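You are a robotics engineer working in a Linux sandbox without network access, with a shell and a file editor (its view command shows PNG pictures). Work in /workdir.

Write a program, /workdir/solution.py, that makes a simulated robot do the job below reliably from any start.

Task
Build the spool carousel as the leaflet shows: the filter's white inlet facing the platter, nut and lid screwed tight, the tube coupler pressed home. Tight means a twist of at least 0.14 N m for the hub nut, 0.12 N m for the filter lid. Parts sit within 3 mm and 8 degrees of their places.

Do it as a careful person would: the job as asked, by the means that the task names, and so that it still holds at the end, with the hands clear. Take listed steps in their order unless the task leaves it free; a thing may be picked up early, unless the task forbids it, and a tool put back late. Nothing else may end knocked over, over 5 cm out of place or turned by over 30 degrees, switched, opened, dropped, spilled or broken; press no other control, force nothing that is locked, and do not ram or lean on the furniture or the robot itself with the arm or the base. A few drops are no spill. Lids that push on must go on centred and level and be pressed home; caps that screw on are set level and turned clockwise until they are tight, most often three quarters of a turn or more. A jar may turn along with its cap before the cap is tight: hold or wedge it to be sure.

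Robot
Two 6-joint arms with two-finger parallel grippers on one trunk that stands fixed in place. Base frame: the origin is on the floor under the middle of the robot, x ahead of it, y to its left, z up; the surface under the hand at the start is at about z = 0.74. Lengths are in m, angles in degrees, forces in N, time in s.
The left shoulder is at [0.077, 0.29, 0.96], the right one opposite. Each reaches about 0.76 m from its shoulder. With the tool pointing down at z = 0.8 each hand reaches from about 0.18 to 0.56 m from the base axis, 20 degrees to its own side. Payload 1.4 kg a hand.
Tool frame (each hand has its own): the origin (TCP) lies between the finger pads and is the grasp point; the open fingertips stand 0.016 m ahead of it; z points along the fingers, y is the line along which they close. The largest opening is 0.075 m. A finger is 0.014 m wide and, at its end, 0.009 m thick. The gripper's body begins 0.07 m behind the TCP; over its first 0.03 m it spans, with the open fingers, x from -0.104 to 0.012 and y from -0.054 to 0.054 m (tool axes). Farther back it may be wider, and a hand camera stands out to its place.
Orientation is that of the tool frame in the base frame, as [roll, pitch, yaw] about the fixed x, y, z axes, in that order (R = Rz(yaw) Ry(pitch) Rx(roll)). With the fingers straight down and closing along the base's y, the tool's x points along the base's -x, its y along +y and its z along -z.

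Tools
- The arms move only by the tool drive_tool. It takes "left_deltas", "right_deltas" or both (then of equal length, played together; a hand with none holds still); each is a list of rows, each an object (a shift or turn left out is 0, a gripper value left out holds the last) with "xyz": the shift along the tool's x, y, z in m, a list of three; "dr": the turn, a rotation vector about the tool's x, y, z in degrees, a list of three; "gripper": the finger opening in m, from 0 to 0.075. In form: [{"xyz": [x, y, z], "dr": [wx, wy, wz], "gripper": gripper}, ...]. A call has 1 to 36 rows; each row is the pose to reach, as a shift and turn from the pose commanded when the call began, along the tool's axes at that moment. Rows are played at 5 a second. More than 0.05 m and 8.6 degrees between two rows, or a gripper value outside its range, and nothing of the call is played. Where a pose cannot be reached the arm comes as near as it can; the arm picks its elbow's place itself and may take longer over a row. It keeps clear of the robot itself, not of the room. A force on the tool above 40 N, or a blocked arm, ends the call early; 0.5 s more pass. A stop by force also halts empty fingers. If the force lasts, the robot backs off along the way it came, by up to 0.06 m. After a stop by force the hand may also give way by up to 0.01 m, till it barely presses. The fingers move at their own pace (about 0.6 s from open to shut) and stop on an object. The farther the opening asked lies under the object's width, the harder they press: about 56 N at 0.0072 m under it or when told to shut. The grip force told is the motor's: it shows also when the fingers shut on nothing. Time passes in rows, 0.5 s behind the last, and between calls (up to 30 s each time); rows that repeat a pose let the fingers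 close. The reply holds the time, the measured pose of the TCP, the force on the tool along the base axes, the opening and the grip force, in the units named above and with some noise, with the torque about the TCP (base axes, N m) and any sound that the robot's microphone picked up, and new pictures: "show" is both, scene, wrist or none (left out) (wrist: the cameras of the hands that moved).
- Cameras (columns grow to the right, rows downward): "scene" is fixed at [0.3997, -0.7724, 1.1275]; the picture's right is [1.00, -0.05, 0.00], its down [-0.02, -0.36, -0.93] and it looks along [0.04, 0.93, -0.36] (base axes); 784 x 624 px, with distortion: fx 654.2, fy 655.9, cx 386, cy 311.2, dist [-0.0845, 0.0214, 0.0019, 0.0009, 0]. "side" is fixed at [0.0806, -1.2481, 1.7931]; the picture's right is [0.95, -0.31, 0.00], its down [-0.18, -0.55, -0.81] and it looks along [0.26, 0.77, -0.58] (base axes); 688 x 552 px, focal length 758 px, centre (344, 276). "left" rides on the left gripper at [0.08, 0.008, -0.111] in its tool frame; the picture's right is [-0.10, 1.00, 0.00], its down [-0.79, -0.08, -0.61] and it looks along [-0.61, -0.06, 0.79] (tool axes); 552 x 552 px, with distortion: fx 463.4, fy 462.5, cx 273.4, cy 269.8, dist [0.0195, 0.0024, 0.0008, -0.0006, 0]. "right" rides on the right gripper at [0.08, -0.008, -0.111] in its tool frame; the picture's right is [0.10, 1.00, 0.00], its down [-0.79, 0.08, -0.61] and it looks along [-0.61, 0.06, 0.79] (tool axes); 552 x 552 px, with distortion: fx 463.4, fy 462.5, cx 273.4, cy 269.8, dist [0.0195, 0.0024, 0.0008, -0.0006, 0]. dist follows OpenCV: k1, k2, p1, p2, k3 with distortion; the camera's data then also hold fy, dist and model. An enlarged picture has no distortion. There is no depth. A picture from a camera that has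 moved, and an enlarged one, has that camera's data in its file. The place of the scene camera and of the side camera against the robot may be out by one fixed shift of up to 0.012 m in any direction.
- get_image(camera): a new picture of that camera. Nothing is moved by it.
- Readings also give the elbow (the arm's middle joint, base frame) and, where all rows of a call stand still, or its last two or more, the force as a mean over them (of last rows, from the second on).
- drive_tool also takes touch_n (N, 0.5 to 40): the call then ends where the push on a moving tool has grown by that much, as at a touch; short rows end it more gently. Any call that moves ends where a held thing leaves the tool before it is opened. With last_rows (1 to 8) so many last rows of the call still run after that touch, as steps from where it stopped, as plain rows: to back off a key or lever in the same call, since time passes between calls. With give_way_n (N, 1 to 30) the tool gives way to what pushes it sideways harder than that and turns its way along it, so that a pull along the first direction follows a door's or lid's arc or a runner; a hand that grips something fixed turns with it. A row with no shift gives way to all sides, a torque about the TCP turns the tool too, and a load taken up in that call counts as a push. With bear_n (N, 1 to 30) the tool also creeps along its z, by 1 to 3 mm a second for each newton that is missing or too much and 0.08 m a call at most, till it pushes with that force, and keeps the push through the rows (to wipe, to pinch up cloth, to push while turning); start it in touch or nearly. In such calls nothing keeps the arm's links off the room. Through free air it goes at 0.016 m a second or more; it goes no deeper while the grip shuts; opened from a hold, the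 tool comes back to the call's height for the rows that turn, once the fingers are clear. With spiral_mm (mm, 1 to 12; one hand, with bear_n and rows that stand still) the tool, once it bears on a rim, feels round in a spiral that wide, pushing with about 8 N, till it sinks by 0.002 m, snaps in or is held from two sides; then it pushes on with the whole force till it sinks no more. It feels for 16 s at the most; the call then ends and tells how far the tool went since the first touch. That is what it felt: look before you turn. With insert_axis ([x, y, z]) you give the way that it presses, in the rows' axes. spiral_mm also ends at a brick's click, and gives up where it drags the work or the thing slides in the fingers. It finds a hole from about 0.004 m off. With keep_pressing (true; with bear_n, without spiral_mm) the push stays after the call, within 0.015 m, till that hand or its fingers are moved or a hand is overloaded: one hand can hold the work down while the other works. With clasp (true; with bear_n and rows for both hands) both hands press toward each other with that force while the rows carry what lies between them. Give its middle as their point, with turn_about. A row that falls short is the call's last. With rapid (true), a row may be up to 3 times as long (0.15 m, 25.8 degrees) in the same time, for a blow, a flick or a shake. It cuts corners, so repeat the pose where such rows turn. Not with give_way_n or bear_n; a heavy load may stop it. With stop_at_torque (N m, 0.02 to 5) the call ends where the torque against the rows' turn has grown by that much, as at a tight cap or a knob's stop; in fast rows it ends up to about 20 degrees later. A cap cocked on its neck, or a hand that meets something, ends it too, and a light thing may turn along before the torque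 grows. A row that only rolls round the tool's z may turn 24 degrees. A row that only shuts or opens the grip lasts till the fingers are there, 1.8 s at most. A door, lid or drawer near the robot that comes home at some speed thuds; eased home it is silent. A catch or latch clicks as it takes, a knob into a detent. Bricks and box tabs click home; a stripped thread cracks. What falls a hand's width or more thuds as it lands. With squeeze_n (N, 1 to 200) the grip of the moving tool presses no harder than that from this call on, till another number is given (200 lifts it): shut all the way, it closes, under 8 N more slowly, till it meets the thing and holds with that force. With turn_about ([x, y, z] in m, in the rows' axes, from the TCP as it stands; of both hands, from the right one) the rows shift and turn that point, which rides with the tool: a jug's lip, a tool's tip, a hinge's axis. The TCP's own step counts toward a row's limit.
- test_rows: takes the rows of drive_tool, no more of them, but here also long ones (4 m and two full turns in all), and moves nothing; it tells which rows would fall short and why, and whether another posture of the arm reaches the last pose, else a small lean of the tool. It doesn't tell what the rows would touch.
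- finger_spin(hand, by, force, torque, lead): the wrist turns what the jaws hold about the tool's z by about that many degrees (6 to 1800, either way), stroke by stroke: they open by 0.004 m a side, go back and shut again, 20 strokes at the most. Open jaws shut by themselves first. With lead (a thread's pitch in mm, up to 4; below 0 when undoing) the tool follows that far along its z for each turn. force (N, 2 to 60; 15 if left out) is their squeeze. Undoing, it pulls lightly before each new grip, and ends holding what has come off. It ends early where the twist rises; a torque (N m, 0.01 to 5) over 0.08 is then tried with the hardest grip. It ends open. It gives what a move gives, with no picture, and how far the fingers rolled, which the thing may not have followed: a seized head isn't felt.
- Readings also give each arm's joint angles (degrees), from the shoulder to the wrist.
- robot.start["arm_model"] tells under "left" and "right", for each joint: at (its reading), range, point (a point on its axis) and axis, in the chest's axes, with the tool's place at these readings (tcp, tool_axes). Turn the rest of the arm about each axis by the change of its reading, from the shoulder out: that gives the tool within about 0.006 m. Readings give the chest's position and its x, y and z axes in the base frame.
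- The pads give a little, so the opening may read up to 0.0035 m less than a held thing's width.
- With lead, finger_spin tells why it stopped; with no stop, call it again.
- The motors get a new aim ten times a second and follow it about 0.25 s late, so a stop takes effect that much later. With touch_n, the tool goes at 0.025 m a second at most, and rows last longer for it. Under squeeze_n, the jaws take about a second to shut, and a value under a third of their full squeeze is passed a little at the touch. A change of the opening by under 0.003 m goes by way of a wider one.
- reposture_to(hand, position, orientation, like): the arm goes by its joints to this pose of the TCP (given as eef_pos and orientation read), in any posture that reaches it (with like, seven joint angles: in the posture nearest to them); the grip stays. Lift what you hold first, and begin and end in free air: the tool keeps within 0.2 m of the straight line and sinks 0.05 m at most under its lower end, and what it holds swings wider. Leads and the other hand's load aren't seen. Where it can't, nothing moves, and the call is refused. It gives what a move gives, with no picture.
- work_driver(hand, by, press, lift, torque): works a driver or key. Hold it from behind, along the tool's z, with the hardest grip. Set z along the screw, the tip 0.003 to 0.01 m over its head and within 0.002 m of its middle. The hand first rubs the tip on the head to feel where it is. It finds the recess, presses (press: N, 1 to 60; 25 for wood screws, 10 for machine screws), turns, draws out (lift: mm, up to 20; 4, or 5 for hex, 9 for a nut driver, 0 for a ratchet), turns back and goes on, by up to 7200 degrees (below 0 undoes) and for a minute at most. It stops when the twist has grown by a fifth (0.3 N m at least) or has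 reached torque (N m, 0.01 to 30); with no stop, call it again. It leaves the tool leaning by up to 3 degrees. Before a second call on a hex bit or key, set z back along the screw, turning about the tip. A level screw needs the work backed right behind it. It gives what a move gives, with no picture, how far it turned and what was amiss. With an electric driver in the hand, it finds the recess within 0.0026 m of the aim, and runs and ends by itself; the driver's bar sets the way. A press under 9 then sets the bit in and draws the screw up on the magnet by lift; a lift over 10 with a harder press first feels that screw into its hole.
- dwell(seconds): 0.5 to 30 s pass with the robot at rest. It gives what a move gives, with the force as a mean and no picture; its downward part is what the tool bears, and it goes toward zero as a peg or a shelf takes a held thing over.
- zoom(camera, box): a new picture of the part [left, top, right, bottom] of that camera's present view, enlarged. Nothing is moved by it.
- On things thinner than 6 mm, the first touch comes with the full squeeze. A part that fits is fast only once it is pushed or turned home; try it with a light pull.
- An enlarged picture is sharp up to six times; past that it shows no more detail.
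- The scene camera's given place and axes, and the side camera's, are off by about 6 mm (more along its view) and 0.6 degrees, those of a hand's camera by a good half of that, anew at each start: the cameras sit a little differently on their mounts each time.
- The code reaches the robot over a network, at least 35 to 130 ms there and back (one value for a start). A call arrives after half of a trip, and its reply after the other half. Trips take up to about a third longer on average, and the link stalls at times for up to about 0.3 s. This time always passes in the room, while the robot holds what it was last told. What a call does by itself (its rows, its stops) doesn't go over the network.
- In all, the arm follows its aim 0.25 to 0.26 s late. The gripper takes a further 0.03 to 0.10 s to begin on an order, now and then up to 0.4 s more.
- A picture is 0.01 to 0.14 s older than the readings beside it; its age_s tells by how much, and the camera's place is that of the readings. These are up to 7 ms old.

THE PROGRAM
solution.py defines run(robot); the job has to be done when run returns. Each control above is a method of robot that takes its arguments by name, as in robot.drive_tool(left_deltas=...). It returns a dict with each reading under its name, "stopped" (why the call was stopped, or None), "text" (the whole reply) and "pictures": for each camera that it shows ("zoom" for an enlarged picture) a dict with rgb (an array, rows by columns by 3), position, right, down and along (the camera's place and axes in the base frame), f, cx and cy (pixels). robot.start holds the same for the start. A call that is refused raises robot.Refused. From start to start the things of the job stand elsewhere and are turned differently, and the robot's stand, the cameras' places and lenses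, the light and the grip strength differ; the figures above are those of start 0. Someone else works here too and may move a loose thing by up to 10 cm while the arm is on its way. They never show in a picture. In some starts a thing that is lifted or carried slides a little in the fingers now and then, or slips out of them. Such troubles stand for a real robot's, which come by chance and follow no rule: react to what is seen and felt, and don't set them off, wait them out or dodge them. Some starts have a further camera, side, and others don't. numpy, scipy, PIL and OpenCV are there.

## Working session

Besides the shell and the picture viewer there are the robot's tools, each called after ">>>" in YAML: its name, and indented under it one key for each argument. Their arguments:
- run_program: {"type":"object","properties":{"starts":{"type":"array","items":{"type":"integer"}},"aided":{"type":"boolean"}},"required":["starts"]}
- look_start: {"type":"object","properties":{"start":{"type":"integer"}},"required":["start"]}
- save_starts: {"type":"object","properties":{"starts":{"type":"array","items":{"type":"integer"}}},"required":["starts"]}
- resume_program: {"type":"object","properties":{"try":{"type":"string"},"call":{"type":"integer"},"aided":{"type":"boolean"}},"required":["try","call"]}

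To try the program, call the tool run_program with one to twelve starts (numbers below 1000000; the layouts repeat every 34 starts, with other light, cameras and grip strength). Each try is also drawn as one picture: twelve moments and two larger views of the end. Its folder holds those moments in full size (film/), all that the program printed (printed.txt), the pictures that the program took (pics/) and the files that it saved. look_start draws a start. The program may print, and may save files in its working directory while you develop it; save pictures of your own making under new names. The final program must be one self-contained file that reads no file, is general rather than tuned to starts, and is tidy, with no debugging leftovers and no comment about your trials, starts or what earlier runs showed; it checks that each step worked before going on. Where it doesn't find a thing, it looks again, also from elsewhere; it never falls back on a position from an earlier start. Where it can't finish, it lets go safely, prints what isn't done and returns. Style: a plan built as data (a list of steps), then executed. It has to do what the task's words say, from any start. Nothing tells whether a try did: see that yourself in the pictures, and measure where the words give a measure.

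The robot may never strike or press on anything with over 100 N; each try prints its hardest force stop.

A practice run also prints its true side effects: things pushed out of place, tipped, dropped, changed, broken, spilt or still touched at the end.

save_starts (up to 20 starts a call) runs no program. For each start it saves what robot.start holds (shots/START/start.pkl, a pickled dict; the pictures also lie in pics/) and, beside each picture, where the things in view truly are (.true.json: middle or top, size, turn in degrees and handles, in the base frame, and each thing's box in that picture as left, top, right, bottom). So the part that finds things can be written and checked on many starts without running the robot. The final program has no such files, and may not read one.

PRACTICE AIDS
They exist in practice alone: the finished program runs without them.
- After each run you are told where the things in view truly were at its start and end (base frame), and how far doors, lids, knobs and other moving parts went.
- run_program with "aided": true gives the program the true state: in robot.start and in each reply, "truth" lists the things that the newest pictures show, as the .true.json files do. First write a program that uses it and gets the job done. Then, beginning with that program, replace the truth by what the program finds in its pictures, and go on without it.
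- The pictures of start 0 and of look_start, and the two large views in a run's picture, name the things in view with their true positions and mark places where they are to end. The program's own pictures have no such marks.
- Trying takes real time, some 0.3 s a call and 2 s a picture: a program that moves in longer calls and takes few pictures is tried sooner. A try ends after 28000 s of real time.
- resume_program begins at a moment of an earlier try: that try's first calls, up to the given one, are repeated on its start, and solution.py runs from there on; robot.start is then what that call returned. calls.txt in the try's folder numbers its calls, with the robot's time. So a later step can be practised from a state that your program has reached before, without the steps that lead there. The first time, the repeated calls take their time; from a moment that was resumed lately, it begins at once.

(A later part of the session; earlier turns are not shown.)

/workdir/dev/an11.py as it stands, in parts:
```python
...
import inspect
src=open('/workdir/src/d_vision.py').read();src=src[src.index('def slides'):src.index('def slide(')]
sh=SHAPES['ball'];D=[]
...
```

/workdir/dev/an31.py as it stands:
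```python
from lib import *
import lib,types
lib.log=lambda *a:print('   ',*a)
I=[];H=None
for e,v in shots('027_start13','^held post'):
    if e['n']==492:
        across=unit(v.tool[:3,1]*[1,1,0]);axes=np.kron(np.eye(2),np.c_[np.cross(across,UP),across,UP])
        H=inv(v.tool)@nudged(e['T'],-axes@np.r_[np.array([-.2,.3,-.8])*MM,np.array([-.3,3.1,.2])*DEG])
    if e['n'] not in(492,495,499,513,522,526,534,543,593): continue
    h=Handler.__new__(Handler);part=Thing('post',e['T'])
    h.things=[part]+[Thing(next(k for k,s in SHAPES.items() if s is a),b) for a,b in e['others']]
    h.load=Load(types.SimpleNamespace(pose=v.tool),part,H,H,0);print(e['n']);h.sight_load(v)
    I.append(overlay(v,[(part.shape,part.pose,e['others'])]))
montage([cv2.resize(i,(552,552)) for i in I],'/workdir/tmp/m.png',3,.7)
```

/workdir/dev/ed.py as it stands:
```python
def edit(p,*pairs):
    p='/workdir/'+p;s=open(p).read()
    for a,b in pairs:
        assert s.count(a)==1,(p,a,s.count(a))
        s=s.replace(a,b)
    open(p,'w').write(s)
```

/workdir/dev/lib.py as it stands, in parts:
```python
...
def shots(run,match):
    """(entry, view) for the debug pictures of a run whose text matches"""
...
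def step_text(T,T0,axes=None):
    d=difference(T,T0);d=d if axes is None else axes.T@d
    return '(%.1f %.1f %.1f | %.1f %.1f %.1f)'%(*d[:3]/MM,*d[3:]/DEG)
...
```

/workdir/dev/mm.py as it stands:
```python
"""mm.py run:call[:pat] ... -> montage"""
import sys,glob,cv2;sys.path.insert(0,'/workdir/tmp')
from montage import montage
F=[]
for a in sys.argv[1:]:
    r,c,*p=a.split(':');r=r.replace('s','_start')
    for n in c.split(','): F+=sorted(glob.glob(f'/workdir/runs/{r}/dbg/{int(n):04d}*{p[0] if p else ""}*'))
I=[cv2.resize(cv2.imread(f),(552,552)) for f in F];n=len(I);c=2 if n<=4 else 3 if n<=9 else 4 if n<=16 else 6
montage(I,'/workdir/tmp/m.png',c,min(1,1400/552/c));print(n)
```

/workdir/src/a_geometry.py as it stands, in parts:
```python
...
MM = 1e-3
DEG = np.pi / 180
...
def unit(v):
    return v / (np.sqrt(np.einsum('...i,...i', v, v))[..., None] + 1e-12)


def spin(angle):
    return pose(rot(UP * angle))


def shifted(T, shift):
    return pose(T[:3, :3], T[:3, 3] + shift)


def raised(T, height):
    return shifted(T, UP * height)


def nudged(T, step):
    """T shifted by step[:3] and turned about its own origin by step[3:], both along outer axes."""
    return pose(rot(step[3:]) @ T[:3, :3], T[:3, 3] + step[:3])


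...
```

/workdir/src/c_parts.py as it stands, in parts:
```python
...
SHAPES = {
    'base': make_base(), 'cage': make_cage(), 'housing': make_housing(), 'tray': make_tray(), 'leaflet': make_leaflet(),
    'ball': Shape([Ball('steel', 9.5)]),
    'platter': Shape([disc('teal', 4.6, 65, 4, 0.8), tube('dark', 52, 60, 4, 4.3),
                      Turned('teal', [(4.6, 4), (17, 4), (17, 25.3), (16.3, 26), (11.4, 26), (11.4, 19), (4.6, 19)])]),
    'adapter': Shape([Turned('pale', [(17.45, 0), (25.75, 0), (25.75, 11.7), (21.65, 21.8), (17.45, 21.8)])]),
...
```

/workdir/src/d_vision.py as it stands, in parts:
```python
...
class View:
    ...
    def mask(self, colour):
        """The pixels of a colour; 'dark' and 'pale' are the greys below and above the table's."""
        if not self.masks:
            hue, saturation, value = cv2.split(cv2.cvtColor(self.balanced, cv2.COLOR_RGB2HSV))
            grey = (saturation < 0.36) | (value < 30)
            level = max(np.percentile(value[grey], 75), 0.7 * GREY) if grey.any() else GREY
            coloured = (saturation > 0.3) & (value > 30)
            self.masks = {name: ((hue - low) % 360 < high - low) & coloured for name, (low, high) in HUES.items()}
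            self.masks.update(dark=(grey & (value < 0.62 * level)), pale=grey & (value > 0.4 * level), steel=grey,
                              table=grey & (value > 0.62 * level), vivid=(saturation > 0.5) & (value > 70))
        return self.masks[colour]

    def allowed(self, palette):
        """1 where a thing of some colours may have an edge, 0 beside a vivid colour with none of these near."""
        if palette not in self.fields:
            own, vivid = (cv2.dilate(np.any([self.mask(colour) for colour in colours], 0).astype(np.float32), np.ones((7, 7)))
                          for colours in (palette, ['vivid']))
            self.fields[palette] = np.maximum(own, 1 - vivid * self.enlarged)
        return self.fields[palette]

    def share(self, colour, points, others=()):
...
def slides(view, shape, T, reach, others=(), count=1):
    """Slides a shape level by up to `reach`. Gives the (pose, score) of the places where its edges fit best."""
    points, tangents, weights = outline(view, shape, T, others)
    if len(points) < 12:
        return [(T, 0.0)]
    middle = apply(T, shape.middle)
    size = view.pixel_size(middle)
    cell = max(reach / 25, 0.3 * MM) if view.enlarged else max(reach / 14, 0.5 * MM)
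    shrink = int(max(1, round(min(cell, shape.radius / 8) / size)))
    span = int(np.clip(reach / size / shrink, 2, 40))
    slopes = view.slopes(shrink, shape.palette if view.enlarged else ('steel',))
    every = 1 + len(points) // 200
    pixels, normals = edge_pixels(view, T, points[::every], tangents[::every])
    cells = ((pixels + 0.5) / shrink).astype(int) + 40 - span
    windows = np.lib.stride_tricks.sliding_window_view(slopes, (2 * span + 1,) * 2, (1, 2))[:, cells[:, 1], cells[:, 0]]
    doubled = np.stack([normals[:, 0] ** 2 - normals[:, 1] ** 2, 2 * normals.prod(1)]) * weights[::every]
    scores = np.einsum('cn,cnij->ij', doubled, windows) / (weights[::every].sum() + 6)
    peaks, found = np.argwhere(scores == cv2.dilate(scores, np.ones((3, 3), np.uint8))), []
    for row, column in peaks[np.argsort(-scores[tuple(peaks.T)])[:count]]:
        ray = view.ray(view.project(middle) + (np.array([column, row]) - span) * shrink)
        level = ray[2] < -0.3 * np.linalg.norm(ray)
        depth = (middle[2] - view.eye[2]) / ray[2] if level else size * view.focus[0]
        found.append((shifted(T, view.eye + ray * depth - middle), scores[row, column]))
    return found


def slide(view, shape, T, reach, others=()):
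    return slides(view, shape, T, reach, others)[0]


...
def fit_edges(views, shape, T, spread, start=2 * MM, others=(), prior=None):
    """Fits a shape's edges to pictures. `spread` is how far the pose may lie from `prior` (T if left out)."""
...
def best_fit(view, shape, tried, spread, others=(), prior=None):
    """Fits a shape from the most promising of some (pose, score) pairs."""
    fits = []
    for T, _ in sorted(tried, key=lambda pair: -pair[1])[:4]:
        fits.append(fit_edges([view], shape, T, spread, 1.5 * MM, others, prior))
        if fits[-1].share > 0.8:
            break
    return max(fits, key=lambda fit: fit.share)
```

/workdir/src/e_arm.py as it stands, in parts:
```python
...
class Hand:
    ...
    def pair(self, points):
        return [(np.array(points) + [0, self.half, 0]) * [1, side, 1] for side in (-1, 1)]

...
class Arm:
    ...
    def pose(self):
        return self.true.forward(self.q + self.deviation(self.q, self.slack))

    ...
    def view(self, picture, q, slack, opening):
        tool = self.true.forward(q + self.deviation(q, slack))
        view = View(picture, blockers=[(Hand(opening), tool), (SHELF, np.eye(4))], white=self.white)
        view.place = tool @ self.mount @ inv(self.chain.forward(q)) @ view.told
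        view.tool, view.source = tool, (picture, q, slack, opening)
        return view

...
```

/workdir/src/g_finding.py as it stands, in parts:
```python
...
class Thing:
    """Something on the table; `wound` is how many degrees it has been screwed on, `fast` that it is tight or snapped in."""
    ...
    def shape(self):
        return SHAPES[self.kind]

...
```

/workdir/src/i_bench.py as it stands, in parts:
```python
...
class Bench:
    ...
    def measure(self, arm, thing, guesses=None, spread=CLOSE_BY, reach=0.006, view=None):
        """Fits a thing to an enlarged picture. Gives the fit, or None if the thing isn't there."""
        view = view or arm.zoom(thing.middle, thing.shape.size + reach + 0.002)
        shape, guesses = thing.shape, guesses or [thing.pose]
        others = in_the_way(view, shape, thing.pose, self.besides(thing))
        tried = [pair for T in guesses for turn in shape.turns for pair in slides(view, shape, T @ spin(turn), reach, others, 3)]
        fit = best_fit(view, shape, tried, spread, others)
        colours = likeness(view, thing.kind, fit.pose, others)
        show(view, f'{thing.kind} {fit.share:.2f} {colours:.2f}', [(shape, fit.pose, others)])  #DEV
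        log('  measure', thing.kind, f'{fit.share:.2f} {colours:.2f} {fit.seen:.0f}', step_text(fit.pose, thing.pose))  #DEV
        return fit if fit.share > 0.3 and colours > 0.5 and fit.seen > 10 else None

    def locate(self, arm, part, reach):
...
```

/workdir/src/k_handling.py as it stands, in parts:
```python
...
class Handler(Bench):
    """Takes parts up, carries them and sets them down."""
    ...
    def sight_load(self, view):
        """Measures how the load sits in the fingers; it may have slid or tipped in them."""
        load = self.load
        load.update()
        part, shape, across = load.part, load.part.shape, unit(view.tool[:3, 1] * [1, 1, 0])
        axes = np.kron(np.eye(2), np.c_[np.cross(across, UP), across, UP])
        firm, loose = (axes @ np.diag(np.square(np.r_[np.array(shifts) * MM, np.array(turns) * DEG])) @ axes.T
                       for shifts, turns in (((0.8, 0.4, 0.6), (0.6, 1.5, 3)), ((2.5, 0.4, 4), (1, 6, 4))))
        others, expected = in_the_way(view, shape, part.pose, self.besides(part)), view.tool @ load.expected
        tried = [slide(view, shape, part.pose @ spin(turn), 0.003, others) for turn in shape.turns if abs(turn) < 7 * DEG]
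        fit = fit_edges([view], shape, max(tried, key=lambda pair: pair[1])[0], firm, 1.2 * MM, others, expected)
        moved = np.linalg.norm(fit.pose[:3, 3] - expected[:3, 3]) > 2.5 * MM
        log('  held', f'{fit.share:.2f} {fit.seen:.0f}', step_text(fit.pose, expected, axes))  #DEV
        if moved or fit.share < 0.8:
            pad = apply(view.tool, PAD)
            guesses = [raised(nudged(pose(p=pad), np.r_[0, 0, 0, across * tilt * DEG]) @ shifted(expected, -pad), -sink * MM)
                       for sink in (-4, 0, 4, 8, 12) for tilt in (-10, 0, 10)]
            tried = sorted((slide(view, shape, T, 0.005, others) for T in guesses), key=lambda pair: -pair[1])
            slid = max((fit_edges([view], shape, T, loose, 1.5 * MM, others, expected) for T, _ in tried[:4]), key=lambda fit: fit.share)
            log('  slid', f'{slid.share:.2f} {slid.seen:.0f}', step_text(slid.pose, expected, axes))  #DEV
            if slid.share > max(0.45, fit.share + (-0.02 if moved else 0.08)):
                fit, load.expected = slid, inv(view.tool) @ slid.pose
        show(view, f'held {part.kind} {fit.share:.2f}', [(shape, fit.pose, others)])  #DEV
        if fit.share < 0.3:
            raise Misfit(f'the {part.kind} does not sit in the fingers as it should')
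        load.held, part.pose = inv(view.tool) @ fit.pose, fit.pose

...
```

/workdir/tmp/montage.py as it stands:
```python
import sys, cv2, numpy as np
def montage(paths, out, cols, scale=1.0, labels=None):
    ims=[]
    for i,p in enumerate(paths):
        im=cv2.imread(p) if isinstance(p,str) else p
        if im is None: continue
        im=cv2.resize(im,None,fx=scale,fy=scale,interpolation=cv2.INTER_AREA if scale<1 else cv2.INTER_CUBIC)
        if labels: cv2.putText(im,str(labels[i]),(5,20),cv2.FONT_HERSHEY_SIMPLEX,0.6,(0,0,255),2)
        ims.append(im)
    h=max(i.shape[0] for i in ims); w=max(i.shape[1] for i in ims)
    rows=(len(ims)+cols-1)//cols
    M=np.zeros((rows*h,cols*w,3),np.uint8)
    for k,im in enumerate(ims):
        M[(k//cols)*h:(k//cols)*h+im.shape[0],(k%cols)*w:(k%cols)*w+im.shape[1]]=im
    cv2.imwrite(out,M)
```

View /workdir/tmp/m.png

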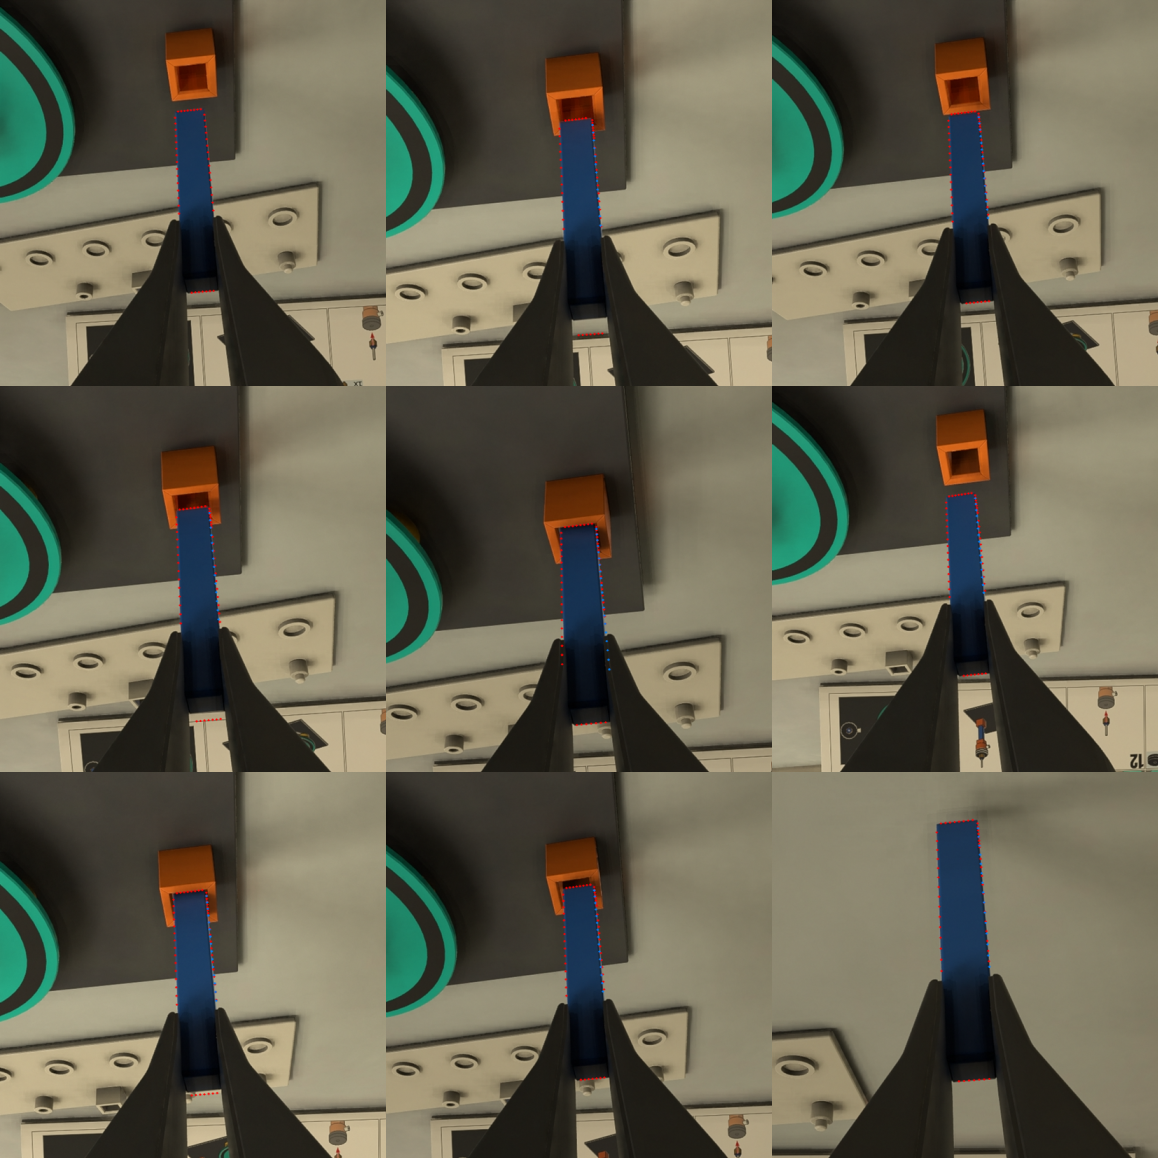

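```bash
cd /workdir; python3 dev/mm.py 027s13:483,486:post; grep -h -A9 'STEP post' runs/027_start*/log.txt | grep -E 'measure' | cut -c1-80 | awk '{print}' | head -40; grep -h 'found post\|found tray' runs/027_start13/log.txt
```

```text
6
[451]   measure post 0.77 0.97 74 (-0.2 -0.6 -0.0 | 0.0 -0.0 -2.5)
[451]   measure post 0.85 0.93 86 (-1.9 0.3 -0.3 | -0.2 -0.1 93.5)
[451]   measure post 0.26 0.73 53 (58.5 -6.6 0.0 | 126.1 -9.1 -126.4)
[454]   measure post 0.80 0.91 86 (-1.9 0.8 -0.3 | -0.0 -0.1 5.9)
[454]   measure post 0.81 0.92 86 (-1.8 0.7 -0.4 | -0.0 -0.2 6.0)
[454]   measure post 0.23 0.85 61 (66.1 -9.6 -0.0 | 125.2 -13.0 -125.8)
[477]   measure post 0.94 0.98 69 (2.0 0.9 -0.4 | 0.3 -0.1 3.4)
[480]   measure post 0.97 0.96 73 (0.3 0.1 -0.2 | 0.0 0.1 0.3)
[469]   measure post 0.78 0.97 74 (1.6 0.1 -0.2 | -0.1 -0.1 -1.5)
[469]   measure post 0.86 0.97 74 (1.9 0.1 -0.4 | -0.1 -0.1 -1.6)
[469]   measure post 0.46 0.99 54 (0.4 0.3 -0.0 | -3.8 89.9 -0.0)
[472]   measure post 0.78 0.97 73 (0.6 -0.4 0.1 | -0.1 0.0 0.6)
[472]   measure post 0.82 0.95 73 (0.5 -0.4 0.6 | -0.1 0.2 0.6)
[472]   measure post 0.57 0.99 60 (-6.1 -0.8 0.4 | -6.9 89.9 5.4)
[483]   measure post 0.70 0.83 88 (-7.6 2.6 0.1 | 0.1 -0.1 1.1)
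[483]   measure post 0.78 0.94 73 (-2.3 2.0 0.3 | 0.1 0.1 4.3)
[483]   measure post 0.30 0.78 48 (-24.1 -0.5 -0.0 | 3.1 90.0 2.3)
[486]   measure post 0.73 0.81 88 (-0.9 -0.2 0.1 | 0.0 -0.0 -0.5)
[486]   measure post 0.73 0.88 86 (-0.4 -0.3 0.0 | -0.2 -0.2 89.7)
[486]   measure post 0.49 0.97 46 (83.7 -8.3 -0.1 | 105.2 -39.8 -107.2)
[445]   measure post 0.89 0.99 74 (1.1 -0.8 -0.3 | 0.1 -0.1 -0.8)
[448]   measure post 0.87 0.97 70 (-0.4 0.3 -0.5 | -0.0 -0.0 0.3)
[625]   measure post 0.82 0.96 96 (-0.1 -0.0 -0.1 | 0.1 0.1 1.9)
[625]   measure post 0.79 0.95 96 (-2.1 4.4 5.8 | -0.2 -0.1 -1.8)
[625]   measure post 0.36 0.69 93 (23.3 -45.0 6.0 | -93.9 26.8 68.0)
[628]   measure post 0.62 0.99 84 (-0.7 1.7 -0.3 | -0.3 -0.1 -1.5)
[628]   measure post 0.52 0.95 84 (-1.5 3.3 6.0 | -0.1 -0.0 -3.4)
[628]   measure post 0.40 0.84 81 (37.1 -62.7 6.1 | -95.0 23.0 68.2)
[435]   measure post 0.89 0.85 70 (0.3 0.7 -0.2 | -0.2 -0.2 -1.3)
[438]   measure post 0.98 0.85 74 (-0.9 -0.6 -0.3 | -0.1 0.1 0.1)
[38] found post 0.54 [586.21  89.1  746.  ] 
[38] found tray 0.43 [551.57  92.26 740.  ] 
```

View /workdir/tmp/m.png

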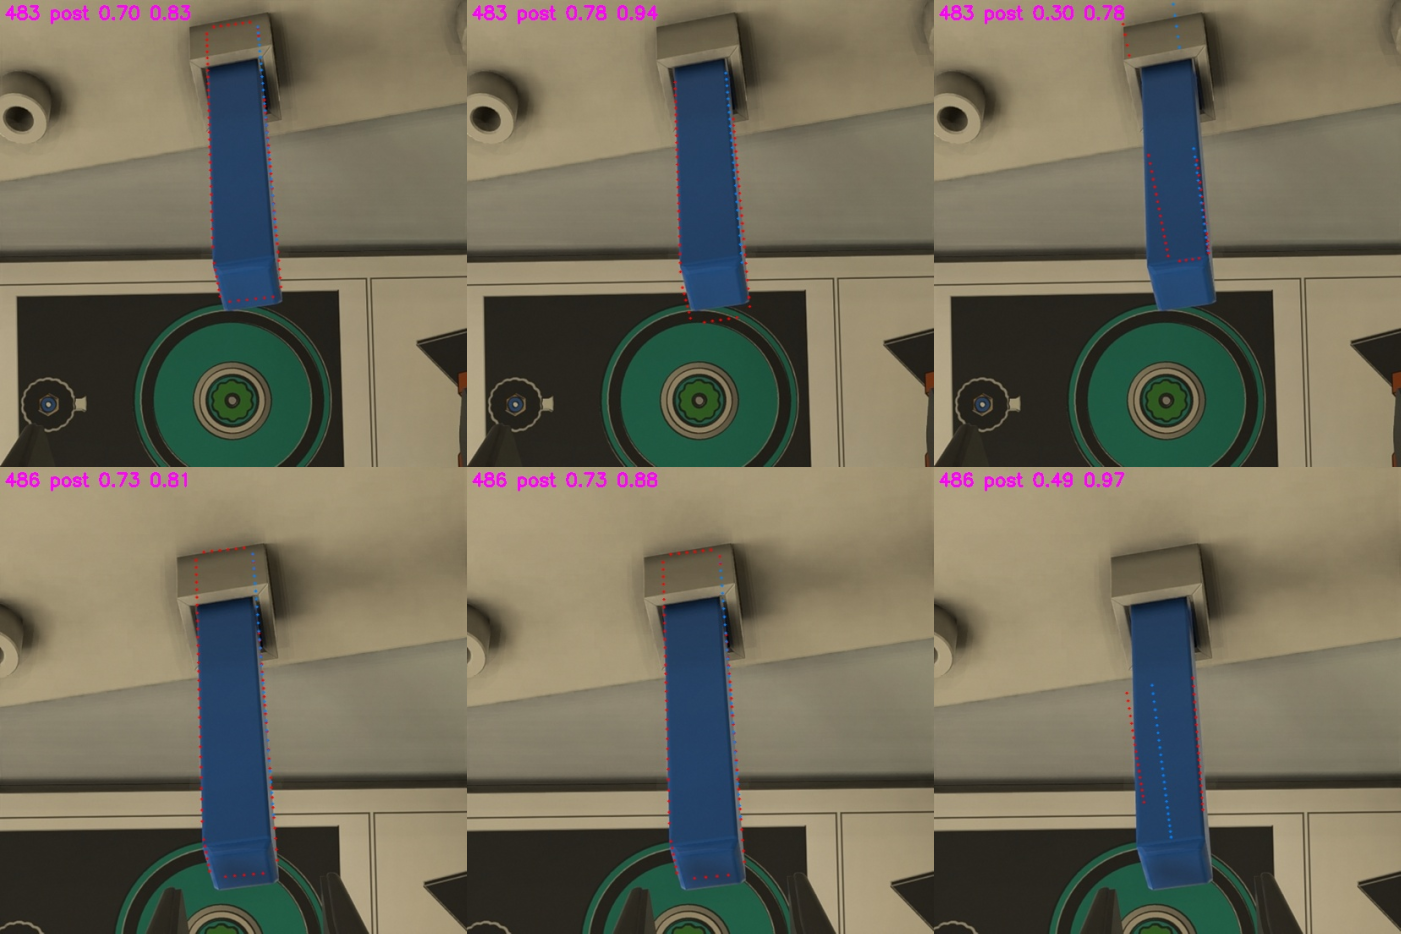

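```bash
cd /workdir/dev; cat > _e.py <<'E'
from ed import edit
edit('src/d_vision.py',('''        """1 where a thing of some colours may have an edge, 0 beside a vivid colour with none of these near."""
        if palette not in self.fields:
            own, vivid = (cv2.dilate(np.any([self.mask(colour) for colour in colours], 0).astype(np.float32), np.ones((7, 7)))
                          for colours in (palette, ['vivid']))
            self.fields[palette] = np.maximum(own, 1 - vivid * self.enlarged)
        return self.fields[palette]
''','''        """Where a thing of some colours may have an edge: beside one of them, or in deep shadow. It is 1 there, else 0."""
        if not self.enlarged:
            return np.ones(self.size[::-1], np.float32)
        if palette not in self.fields:
            own, black, vivid = (cv2.dilate(np.any([self.mask(c) for c in colours], 0).astype(np.float32), np.ones((7, 7)))
                                 for colours in (palette, ['black'], ['vivid']))
            self.fields[palette] = np.maximum(own, black - vivid)
        return self.fields[palette]
'''),("vivid=(saturation > 0.5) & (value > 70))","vivid=(saturation > 0.5) & (value > 70), black=value < 45)"),
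("shape.palette if view.enlarged else ('steel',)","shape.palette if view.enlarged else None"))
E
python3 _e.py; cat > an32.py <<'E'
from lib import *
import lib,types
lib.log=lambda *a:None
I=[];last=None
for run in sys.argv[2:]:
  for e,v in shots(run,'^'+sys.argv[1]):
    if e['n']==last: continue
    last=e['n'];h=Handler.__new__(Handler);part=Thing(e['kind'],e['T']);out=''
    h.things=[part]+[Thing(next(k for k,s in SHAPES.items() if s is a),b) for a,b in e['others']]
    w=unit((part.middle-v.eye)*[1,1,0])
    for d in(-6,0,6):
        part.pose=shifted(e['T'],w*d*MM);f=h.measure(None,part,reach=.01,view=v)
        out+=' | %.2f %s'%(f.share,step_text(f.pose,e['T'])[:16]) if f else ' | none'
    print(run[4:],e['n'],e['text'],out)
E
python3 an32.py post 027_start13 027_start10 027_start12 027_start8 027_start9
```

```text
start13 483 post 0.70 0.83  | 0.58 (2.3 -0.3 -0.0 | | 0.70 (5.7 -1.0 0.0 |  | 0.56 (2.3 -0.3 -0.0 |
start13 486 post 0.73 0.81  | 0.72 (7.2 -1.2 -0.0 | | 0.71 (7.3 -1.2 -0.0 | | 0.59 (3.8 -0.4 -0.1 |
start13 599 post 0.86 0.98  | 0.78 (0.0 0.0 -0.1 |  | 0.78 (0.0 0.0 -0.1 |  | 0.81 (0.0 0.0 -0.1 | 
start13 602 post 0.86 0.98  | 0.82 (0.0 -0.0 -0.1 | | 0.78 (0.0 -0.0 -0.1 | | 0.78 (0.0 -0.0 -0.1 |
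start13 619 post 0.94 0.81  | 0.86 (0.0 0.1 -0.1 |  | 0.86 (-0.1 0.1 -0.0 | | 0.83 (0.1 0.1 -0.0 | 
start10 451 post 0.77 0.97  | 0.70 (-1.7 0.9 -0.3 | | 0.70 (-1.7 0.9 -0.3 | | 0.70 (-1.7 0.9 -0.3 |
start10 454 post 0.80 0.91  | 0.69 (0.4 -0.1 -0.3 | | 0.69 (0.4 -0.1 -0.3 | | 0.68 (0.4 -0.1 -0.3 |
start10 481 post 0.93 0.97  | 0.93 (-0.0 -0.0 -0.0  | 0.93 (-0.0 -0.0 -0.0  | 0.93 (-0.0 -0.0 -0.0 
start12 469 post 0.78 0.97  | 0.86 (0.5 0.1 -0.4 |  | 0.84 (0.5 0.1 -0.4 |  | 0.84 (0.5 0.1 -0.4 | 
start12 472 post 0.78 0.97  | 0.71 (0.2 0.0 0.3 | - | 0.73 (-0.7 -0.2 -0.5  | 0.73 (-0.7 -0.2 -0.5 
start12 490 post 0.99 0.99  | 0.98 (-0.0 -0.1 -0.0  | 1.00 (-0.0 -0.1 -0.0  | 0.98 (-0.0 -0.0 -0.0 
start8 293 post 0.78 0.91  | 0.69 (-4.7 0.8 0.1 |  | 0.68 (-4.5 0.8 -0.0 | | 0.69 (-4.5 0.8 -0.0 |
start8 296 post 0.83 0.93  | 0.72 (0.9 -0.5 -0.0 | | 0.70 (0.8 -0.5 0.0 |  | 0.71 (0.8 -0.5 -0.0 |
start8 625 post 0.82 0.96  | 0.67 (0.0 -0.0 -0.1 | | 0.64 (0.3 -1.8 -0.0 | | 0.68 (-0.4 -2.0 -0.1 
start8 628 post 0.62 0.99  | 0.65 (0.5 -0.8 -0.3 | | 0.65 (0.5 -0.8 -0.3 | | 0.65 (0.5 -0.8 -0.3 |
start8 657 post 0.85 0.89  | 0.70 (-1.5 0.9 -0.1 | | 0.70 (-1.4 0.8 -0.2 | | 0.67 (-1.4 0.9 -0.1 |
start9 435 post 0.89 0.85  | 0.88 (-0.0 -0.0 -0.1  | 0.86 (0.0 -0.0 -0.1 | | 0.95 (0.0 -0.1 -0.2 |
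start9 438 post 0.98 0.85  | 0.98 (-0.1 0.0 -0.3 | | 0.98 (-0.1 0.0 -0.3 | | 0.98 (-0.1 0.0 -0.4 |
start9 457 post 0.97 0.90  | 0.90 (0.0 -0.1 -0.0 | | 0.90 (0.0 -0.1 -0.0 | | 0.89 (-0.0 0.2 -0.3 |
```

```bash
cd /workdir/dev; cat > _e.py <<'E'
from ed import edit
edit('src/d_vision.py',('''    """Fits a shape from the most promising of some (pose, score) pairs."""
    fits = []
    for T, _ in sorted(tried, key=lambda pair: -pair[1])[:4]:
        fits.append(fit_edges([view], shape, T, spread, 1.5 * MM, others, prior))
        if fits[-1].share > 0.8:
            break
''','''    """Fits a shape from the most promising of some (pose, score) pairs, and then from the best at other places."""
    fits, starts = [], []
    for T, _ in sorted(tried, key=lambda pair: -pair[1]):
        if len(starts) < 3 or min(np.linalg.norm(T[:3, 3] - start[:3, 3]) for start in starts) > 2 * MM:
            starts.append(T)
            fits.append(fit_edges([view], shape, T, spread, 1.5 * MM, others, prior))
        if fits[-1].share > 0.88 or len(fits) == 9:
            break
'''))
edit('src/k_handling.py',('''            tried = sorted((slide(view, shape, T, 0.005, others) for T in guesses), key=lambda pair: -pair[1])
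            slid = max((fit_edges([view], shape, T, loose, 1.5 * MM, others, expected) for T, _ in tried[:4]), key=lambda fit: fit.share)
''','''            slid = best_fit(view, shape, [slide(view, shape, T, 0.007, others) for T in guesses], loose, others, expected)
'''))
edit('src/i_bench.py',("slides(view, shape, T @ spin(turn), reach, others, 3)","slides(view, shape, T @ spin(turn), reach, others, 4)"))
E
python3 _e.py; python3 an32.py post 027_start13 027_start8; python3 an31.py | grep slid
```

```text
start13 483 post 0.70 0.83  | 0.58 (2.3 -0.3 -0.0 | | 0.70 (5.7 -1.0 0.0 |  | 0.56 (2.3 -0.3 -0.0 |
start13 486 post 0.73 0.81  | 0.72 (7.2 -1.2 -0.0 | | 0.71 (7.3 -1.2 -0.0 | | 0.59 (3.8 -0.4 -0.1 |
start13 599 post 0.86 0.98  | 0.78 (0.0 0.0 -0.1 |  | 0.78 (0.0 0.0 -0.1 |  | 0.81 (0.0 0.0 -0.1 | 
start13 602 post 0.86 0.98  | 0.87 (0.1 -0.0 -0.2 | | 0.81 (0.0 -0.0 -0.1 | | 0.81 (0.0 -0.0 -0.1 |
start13 619 post 0.94 0.81  | 0.86 (0.1 0.1 -0.1 |  | 0.87 (0.0 0.1 -0.1 |  | 0.84 (0.0 0.0 -0.1 | 
start8 293 post 0.78 0.91  | 0.69 (-4.7 0.8 0.1 |  | 0.69 (-4.7 0.8 0.1 |  | 0.69 (-4.5 0.8 -0.0 |
start8 296 post 0.83 0.93  | 0.73 (0.8 -1.1 0.1 |  | 0.70 (0.8 -0.5 0.0 |  | 0.71 (0.8 -0.5 -0.0 |
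start8 625 post 0.82 0.96  | 0.67 (0.0 -0.0 -0.1 | | 0.64 (0.3 -1.8 -0.0 | | 0.68 (-0.4 -2.0 -0.1 
start8 628 post 0.62 0.99  | 0.70 (0.2 -2.3 -0.2 | | 0.65 (0.5 -0.8 -0.3 | | 0.65 (0.5 -0.8 -0.3 |
start8 657 post 0.85 0.89  | 0.70 (-1.5 0.9 -0.1 | | 0.70 (-1.4 0.8 -0.2 | | 0.67 (-1.4 0.9 -0.1 |
      slid 0.93 45 (6.9 -0.2 -2.9 | -0.3 0.2 0.0)
      slid 0.70 51 (1.8 -0.1 1.4 | 0.2 7.7 1.1)
      slid 0.96 45 (6.3 -0.1 -3.1 | -0.3 1.6 1.3)
      slid 0.80 56 (6.6 -0.3 -2.1 | -0.5 1.1 2.4)
      slid 0.82 50 (4.9 -0.2 6.8 | -0.2 3.4 0.4)
      slid 0.74 61 (7.8 -0.1 -3.0 | -0.4 -6.1 0.9)
      slid 0.78 43 (2.4 -0.2 -3.9 | -0.2 6.8 2.9)
      slid 0.79 56 (5.1 0.2 -1.5 | -0.1 0.1 2.6)
      slid 0.98 45 (5.4 -0.1 -3.4 | 0.1 2.7 0.3)
```

```bash
cd /workdir/dev; cat > _e.py <<'E'
from ed import edit
edit('src/i_bench.py',('''        fit = best_fit(view, shape, tried, spread, others)
''','''        fit = best_fit(view, shape, tried, spread, others)
        if fit.share < 0.88 and shape.height > 4 * shape.radius:
            ahead = unit((thing.middle - view.eye) * [1, 1, 0])
            tried = [(shifted(fit.pose, ahead * reach * far), -abs(far)) for far in np.linspace(-1, 1, 9)]
            fit = best_fit(view, shape, tried, spread, others)
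'''))
edit('src/k_handling.py',('''            guesses = [raised(nudged(pose(p=pad), np.r_[0, 0, 0, across * tilt * DEG]) @ shifted(expected, -pad), -sink * MM)
                       for sink in (-4, 0, 4, 8, 12) for tilt in (-10, 0, 10)]
            slid = best_fit(view, shape, [slide(view, shape, T, 0.007, others) for T in guesses], loose, others, expected)
''','''            guesses = [nudged(pose(p=pad), axes @ [ahead * MM, 0, -sink * MM, 0, tilt * DEG, 0]) @ shifted(expected, -pad)
                       for ahead, sink, tilt in product((-5, 0, 5), (-4, 0, 4, 8, 12), (-10, 0, 10))]
            slid = best_fit(view, shape, [slide(view, shape, T, 0.003, others) for T in guesses], loose, others, expected)
'''))
E
python3 _e.py; time python3 an32.py post 027_start13 027_start8; time python3 an31.py | grep slid
```

```text
start13 483 post 0.70 0.83  | 0.68 (5.8 -1.0 -0.0 | | 0.69 (5.8 -1.0 0.1 |  | 0.69 (5.8 -1.0 0.0 | 
start13 486 post 0.73 0.81  | 0.71 (7.3 -1.2 -0.0 | | 0.71 (7.3 -1.2 -0.0 | | 0.71 (7.3 -1.2 -0.1 |
start13 599 post 0.86 0.98  | 0.81 (0.0 0.0 -0.2 |  | 0.81 (0.0 0.0 -0.2 |  | 0.85 (-0.7 0.0 -0.4 |
start13 602 post 0.86 0.98  | 0.85 (-0.6 0.0 -0.5 | | 0.81 (0.1 -0.0 -0.2 | | 0.81 (0.1 -0.0 -0.2 |
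start13 619 post 0.94 0.81  | 0.86 (0.1 0.1 -0.1 |  | 0.86 (-0.0 0.1 -0.1 | | 0.86 (0.0 0.1 -0.1 | 
start8 293 post 0.78 0.91  | 0.75 (-5.5 0.8 0.6 |  | 0.75 (-5.6 0.8 0.6 |  | 0.68 (-4.6 0.8 0.0 | 
start8 296 post 0.83 0.93  | 0.73 (0.8 -1.1 0.1 |  | 0.72 (0.9 -0.5 -0.0 | | 0.72 (0.9 -0.5 -0.0 |
start8 625 post 0.82 0.96  | 0.66 (0.0 -0.1 -0.2 | | 0.64 (0.3 -1.8 -0.0 | | 0.67 (-0.3 -2.1 -0.1 
start8 628 post 0.62 0.99  | 0.68 (0.3 -2.5 -0.3 | | 0.69 (0.4 -0.9 -0.4 | | 0.69 (0.4 -0.9 -0.4 |
start8 657 post 0.85 0.89  | 0.71 (-1.3 0.8 -0.2 | | 0.71 (-1.3 0.9 -0.3 | | 0.72 (-1.3 0.8 -0.3 |
      slid 0.96 45 (7.2 -0.2 -3.2 | -0.3 0.6 -0.0)
      slid 0.69 56 (4.9 -0.1 -1.2 | -0.1 -0.5 1.8)
      slid 0.96 45 (6.3 -0.1 -3.1 | -0.3 1.6 1.3)
      slid 0.80 56 (6.6 -0.3 -2.1 | -0.5 1.1 2.4)
      slid 0.82 50 (4.9 -0.2 6.8 | -0.2 3.3 0.4)
      slid 0.74 61 (7.8 -0.1 -3.0 | -0.4 -6.1 0.9)
      slid 0.87 56 (6.3 -0.6 -2.0 | -0.4 0.4 0.5)
      slid 0.77 56 (5.1 0.2 -1.4 | -0.1 0.1 2.5)
      slid 0.98 45 (5.4 -0.1 -3.4 | 0.1 2.7 0.3)
real	0m10.998s
user	0m10.972s
sys	0m0.201s

real	0m4.215s
user	0m4.186s
sys	0m0.233s
```

```bash
cd /workdir; ls; wc -l src/*.py; ls runs | tail -20
```

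```text
dev
old
pics
runs
shots
solution.py
src
start0
state
tmp
   195 src/a_geometry.py
   213 src/b_solids.py
   120 src/c_parts.py
   230 src/d_vision.py
   249 src/e_arm.py
    63 src/f_calibration.py
   264 src/g_finding.py
   128 src/h_room.py
   266 src/i_bench.py
    96 src/j_grasps.py
   273 src/k_handling.py
   101 src/l_screwing.py
   292 src/m_fitting.py
    34 src/n_plan.py
  2524 total
022_start7
023_start0
023_start1
023_start2
023_start3
023_start4
023_start5
023_start6
023_start7
024_start3
025_start3
026_start3
027_start10
027_start11
027_start12
027_start13
027_start14
027_start7
027_start8
027_start9
```

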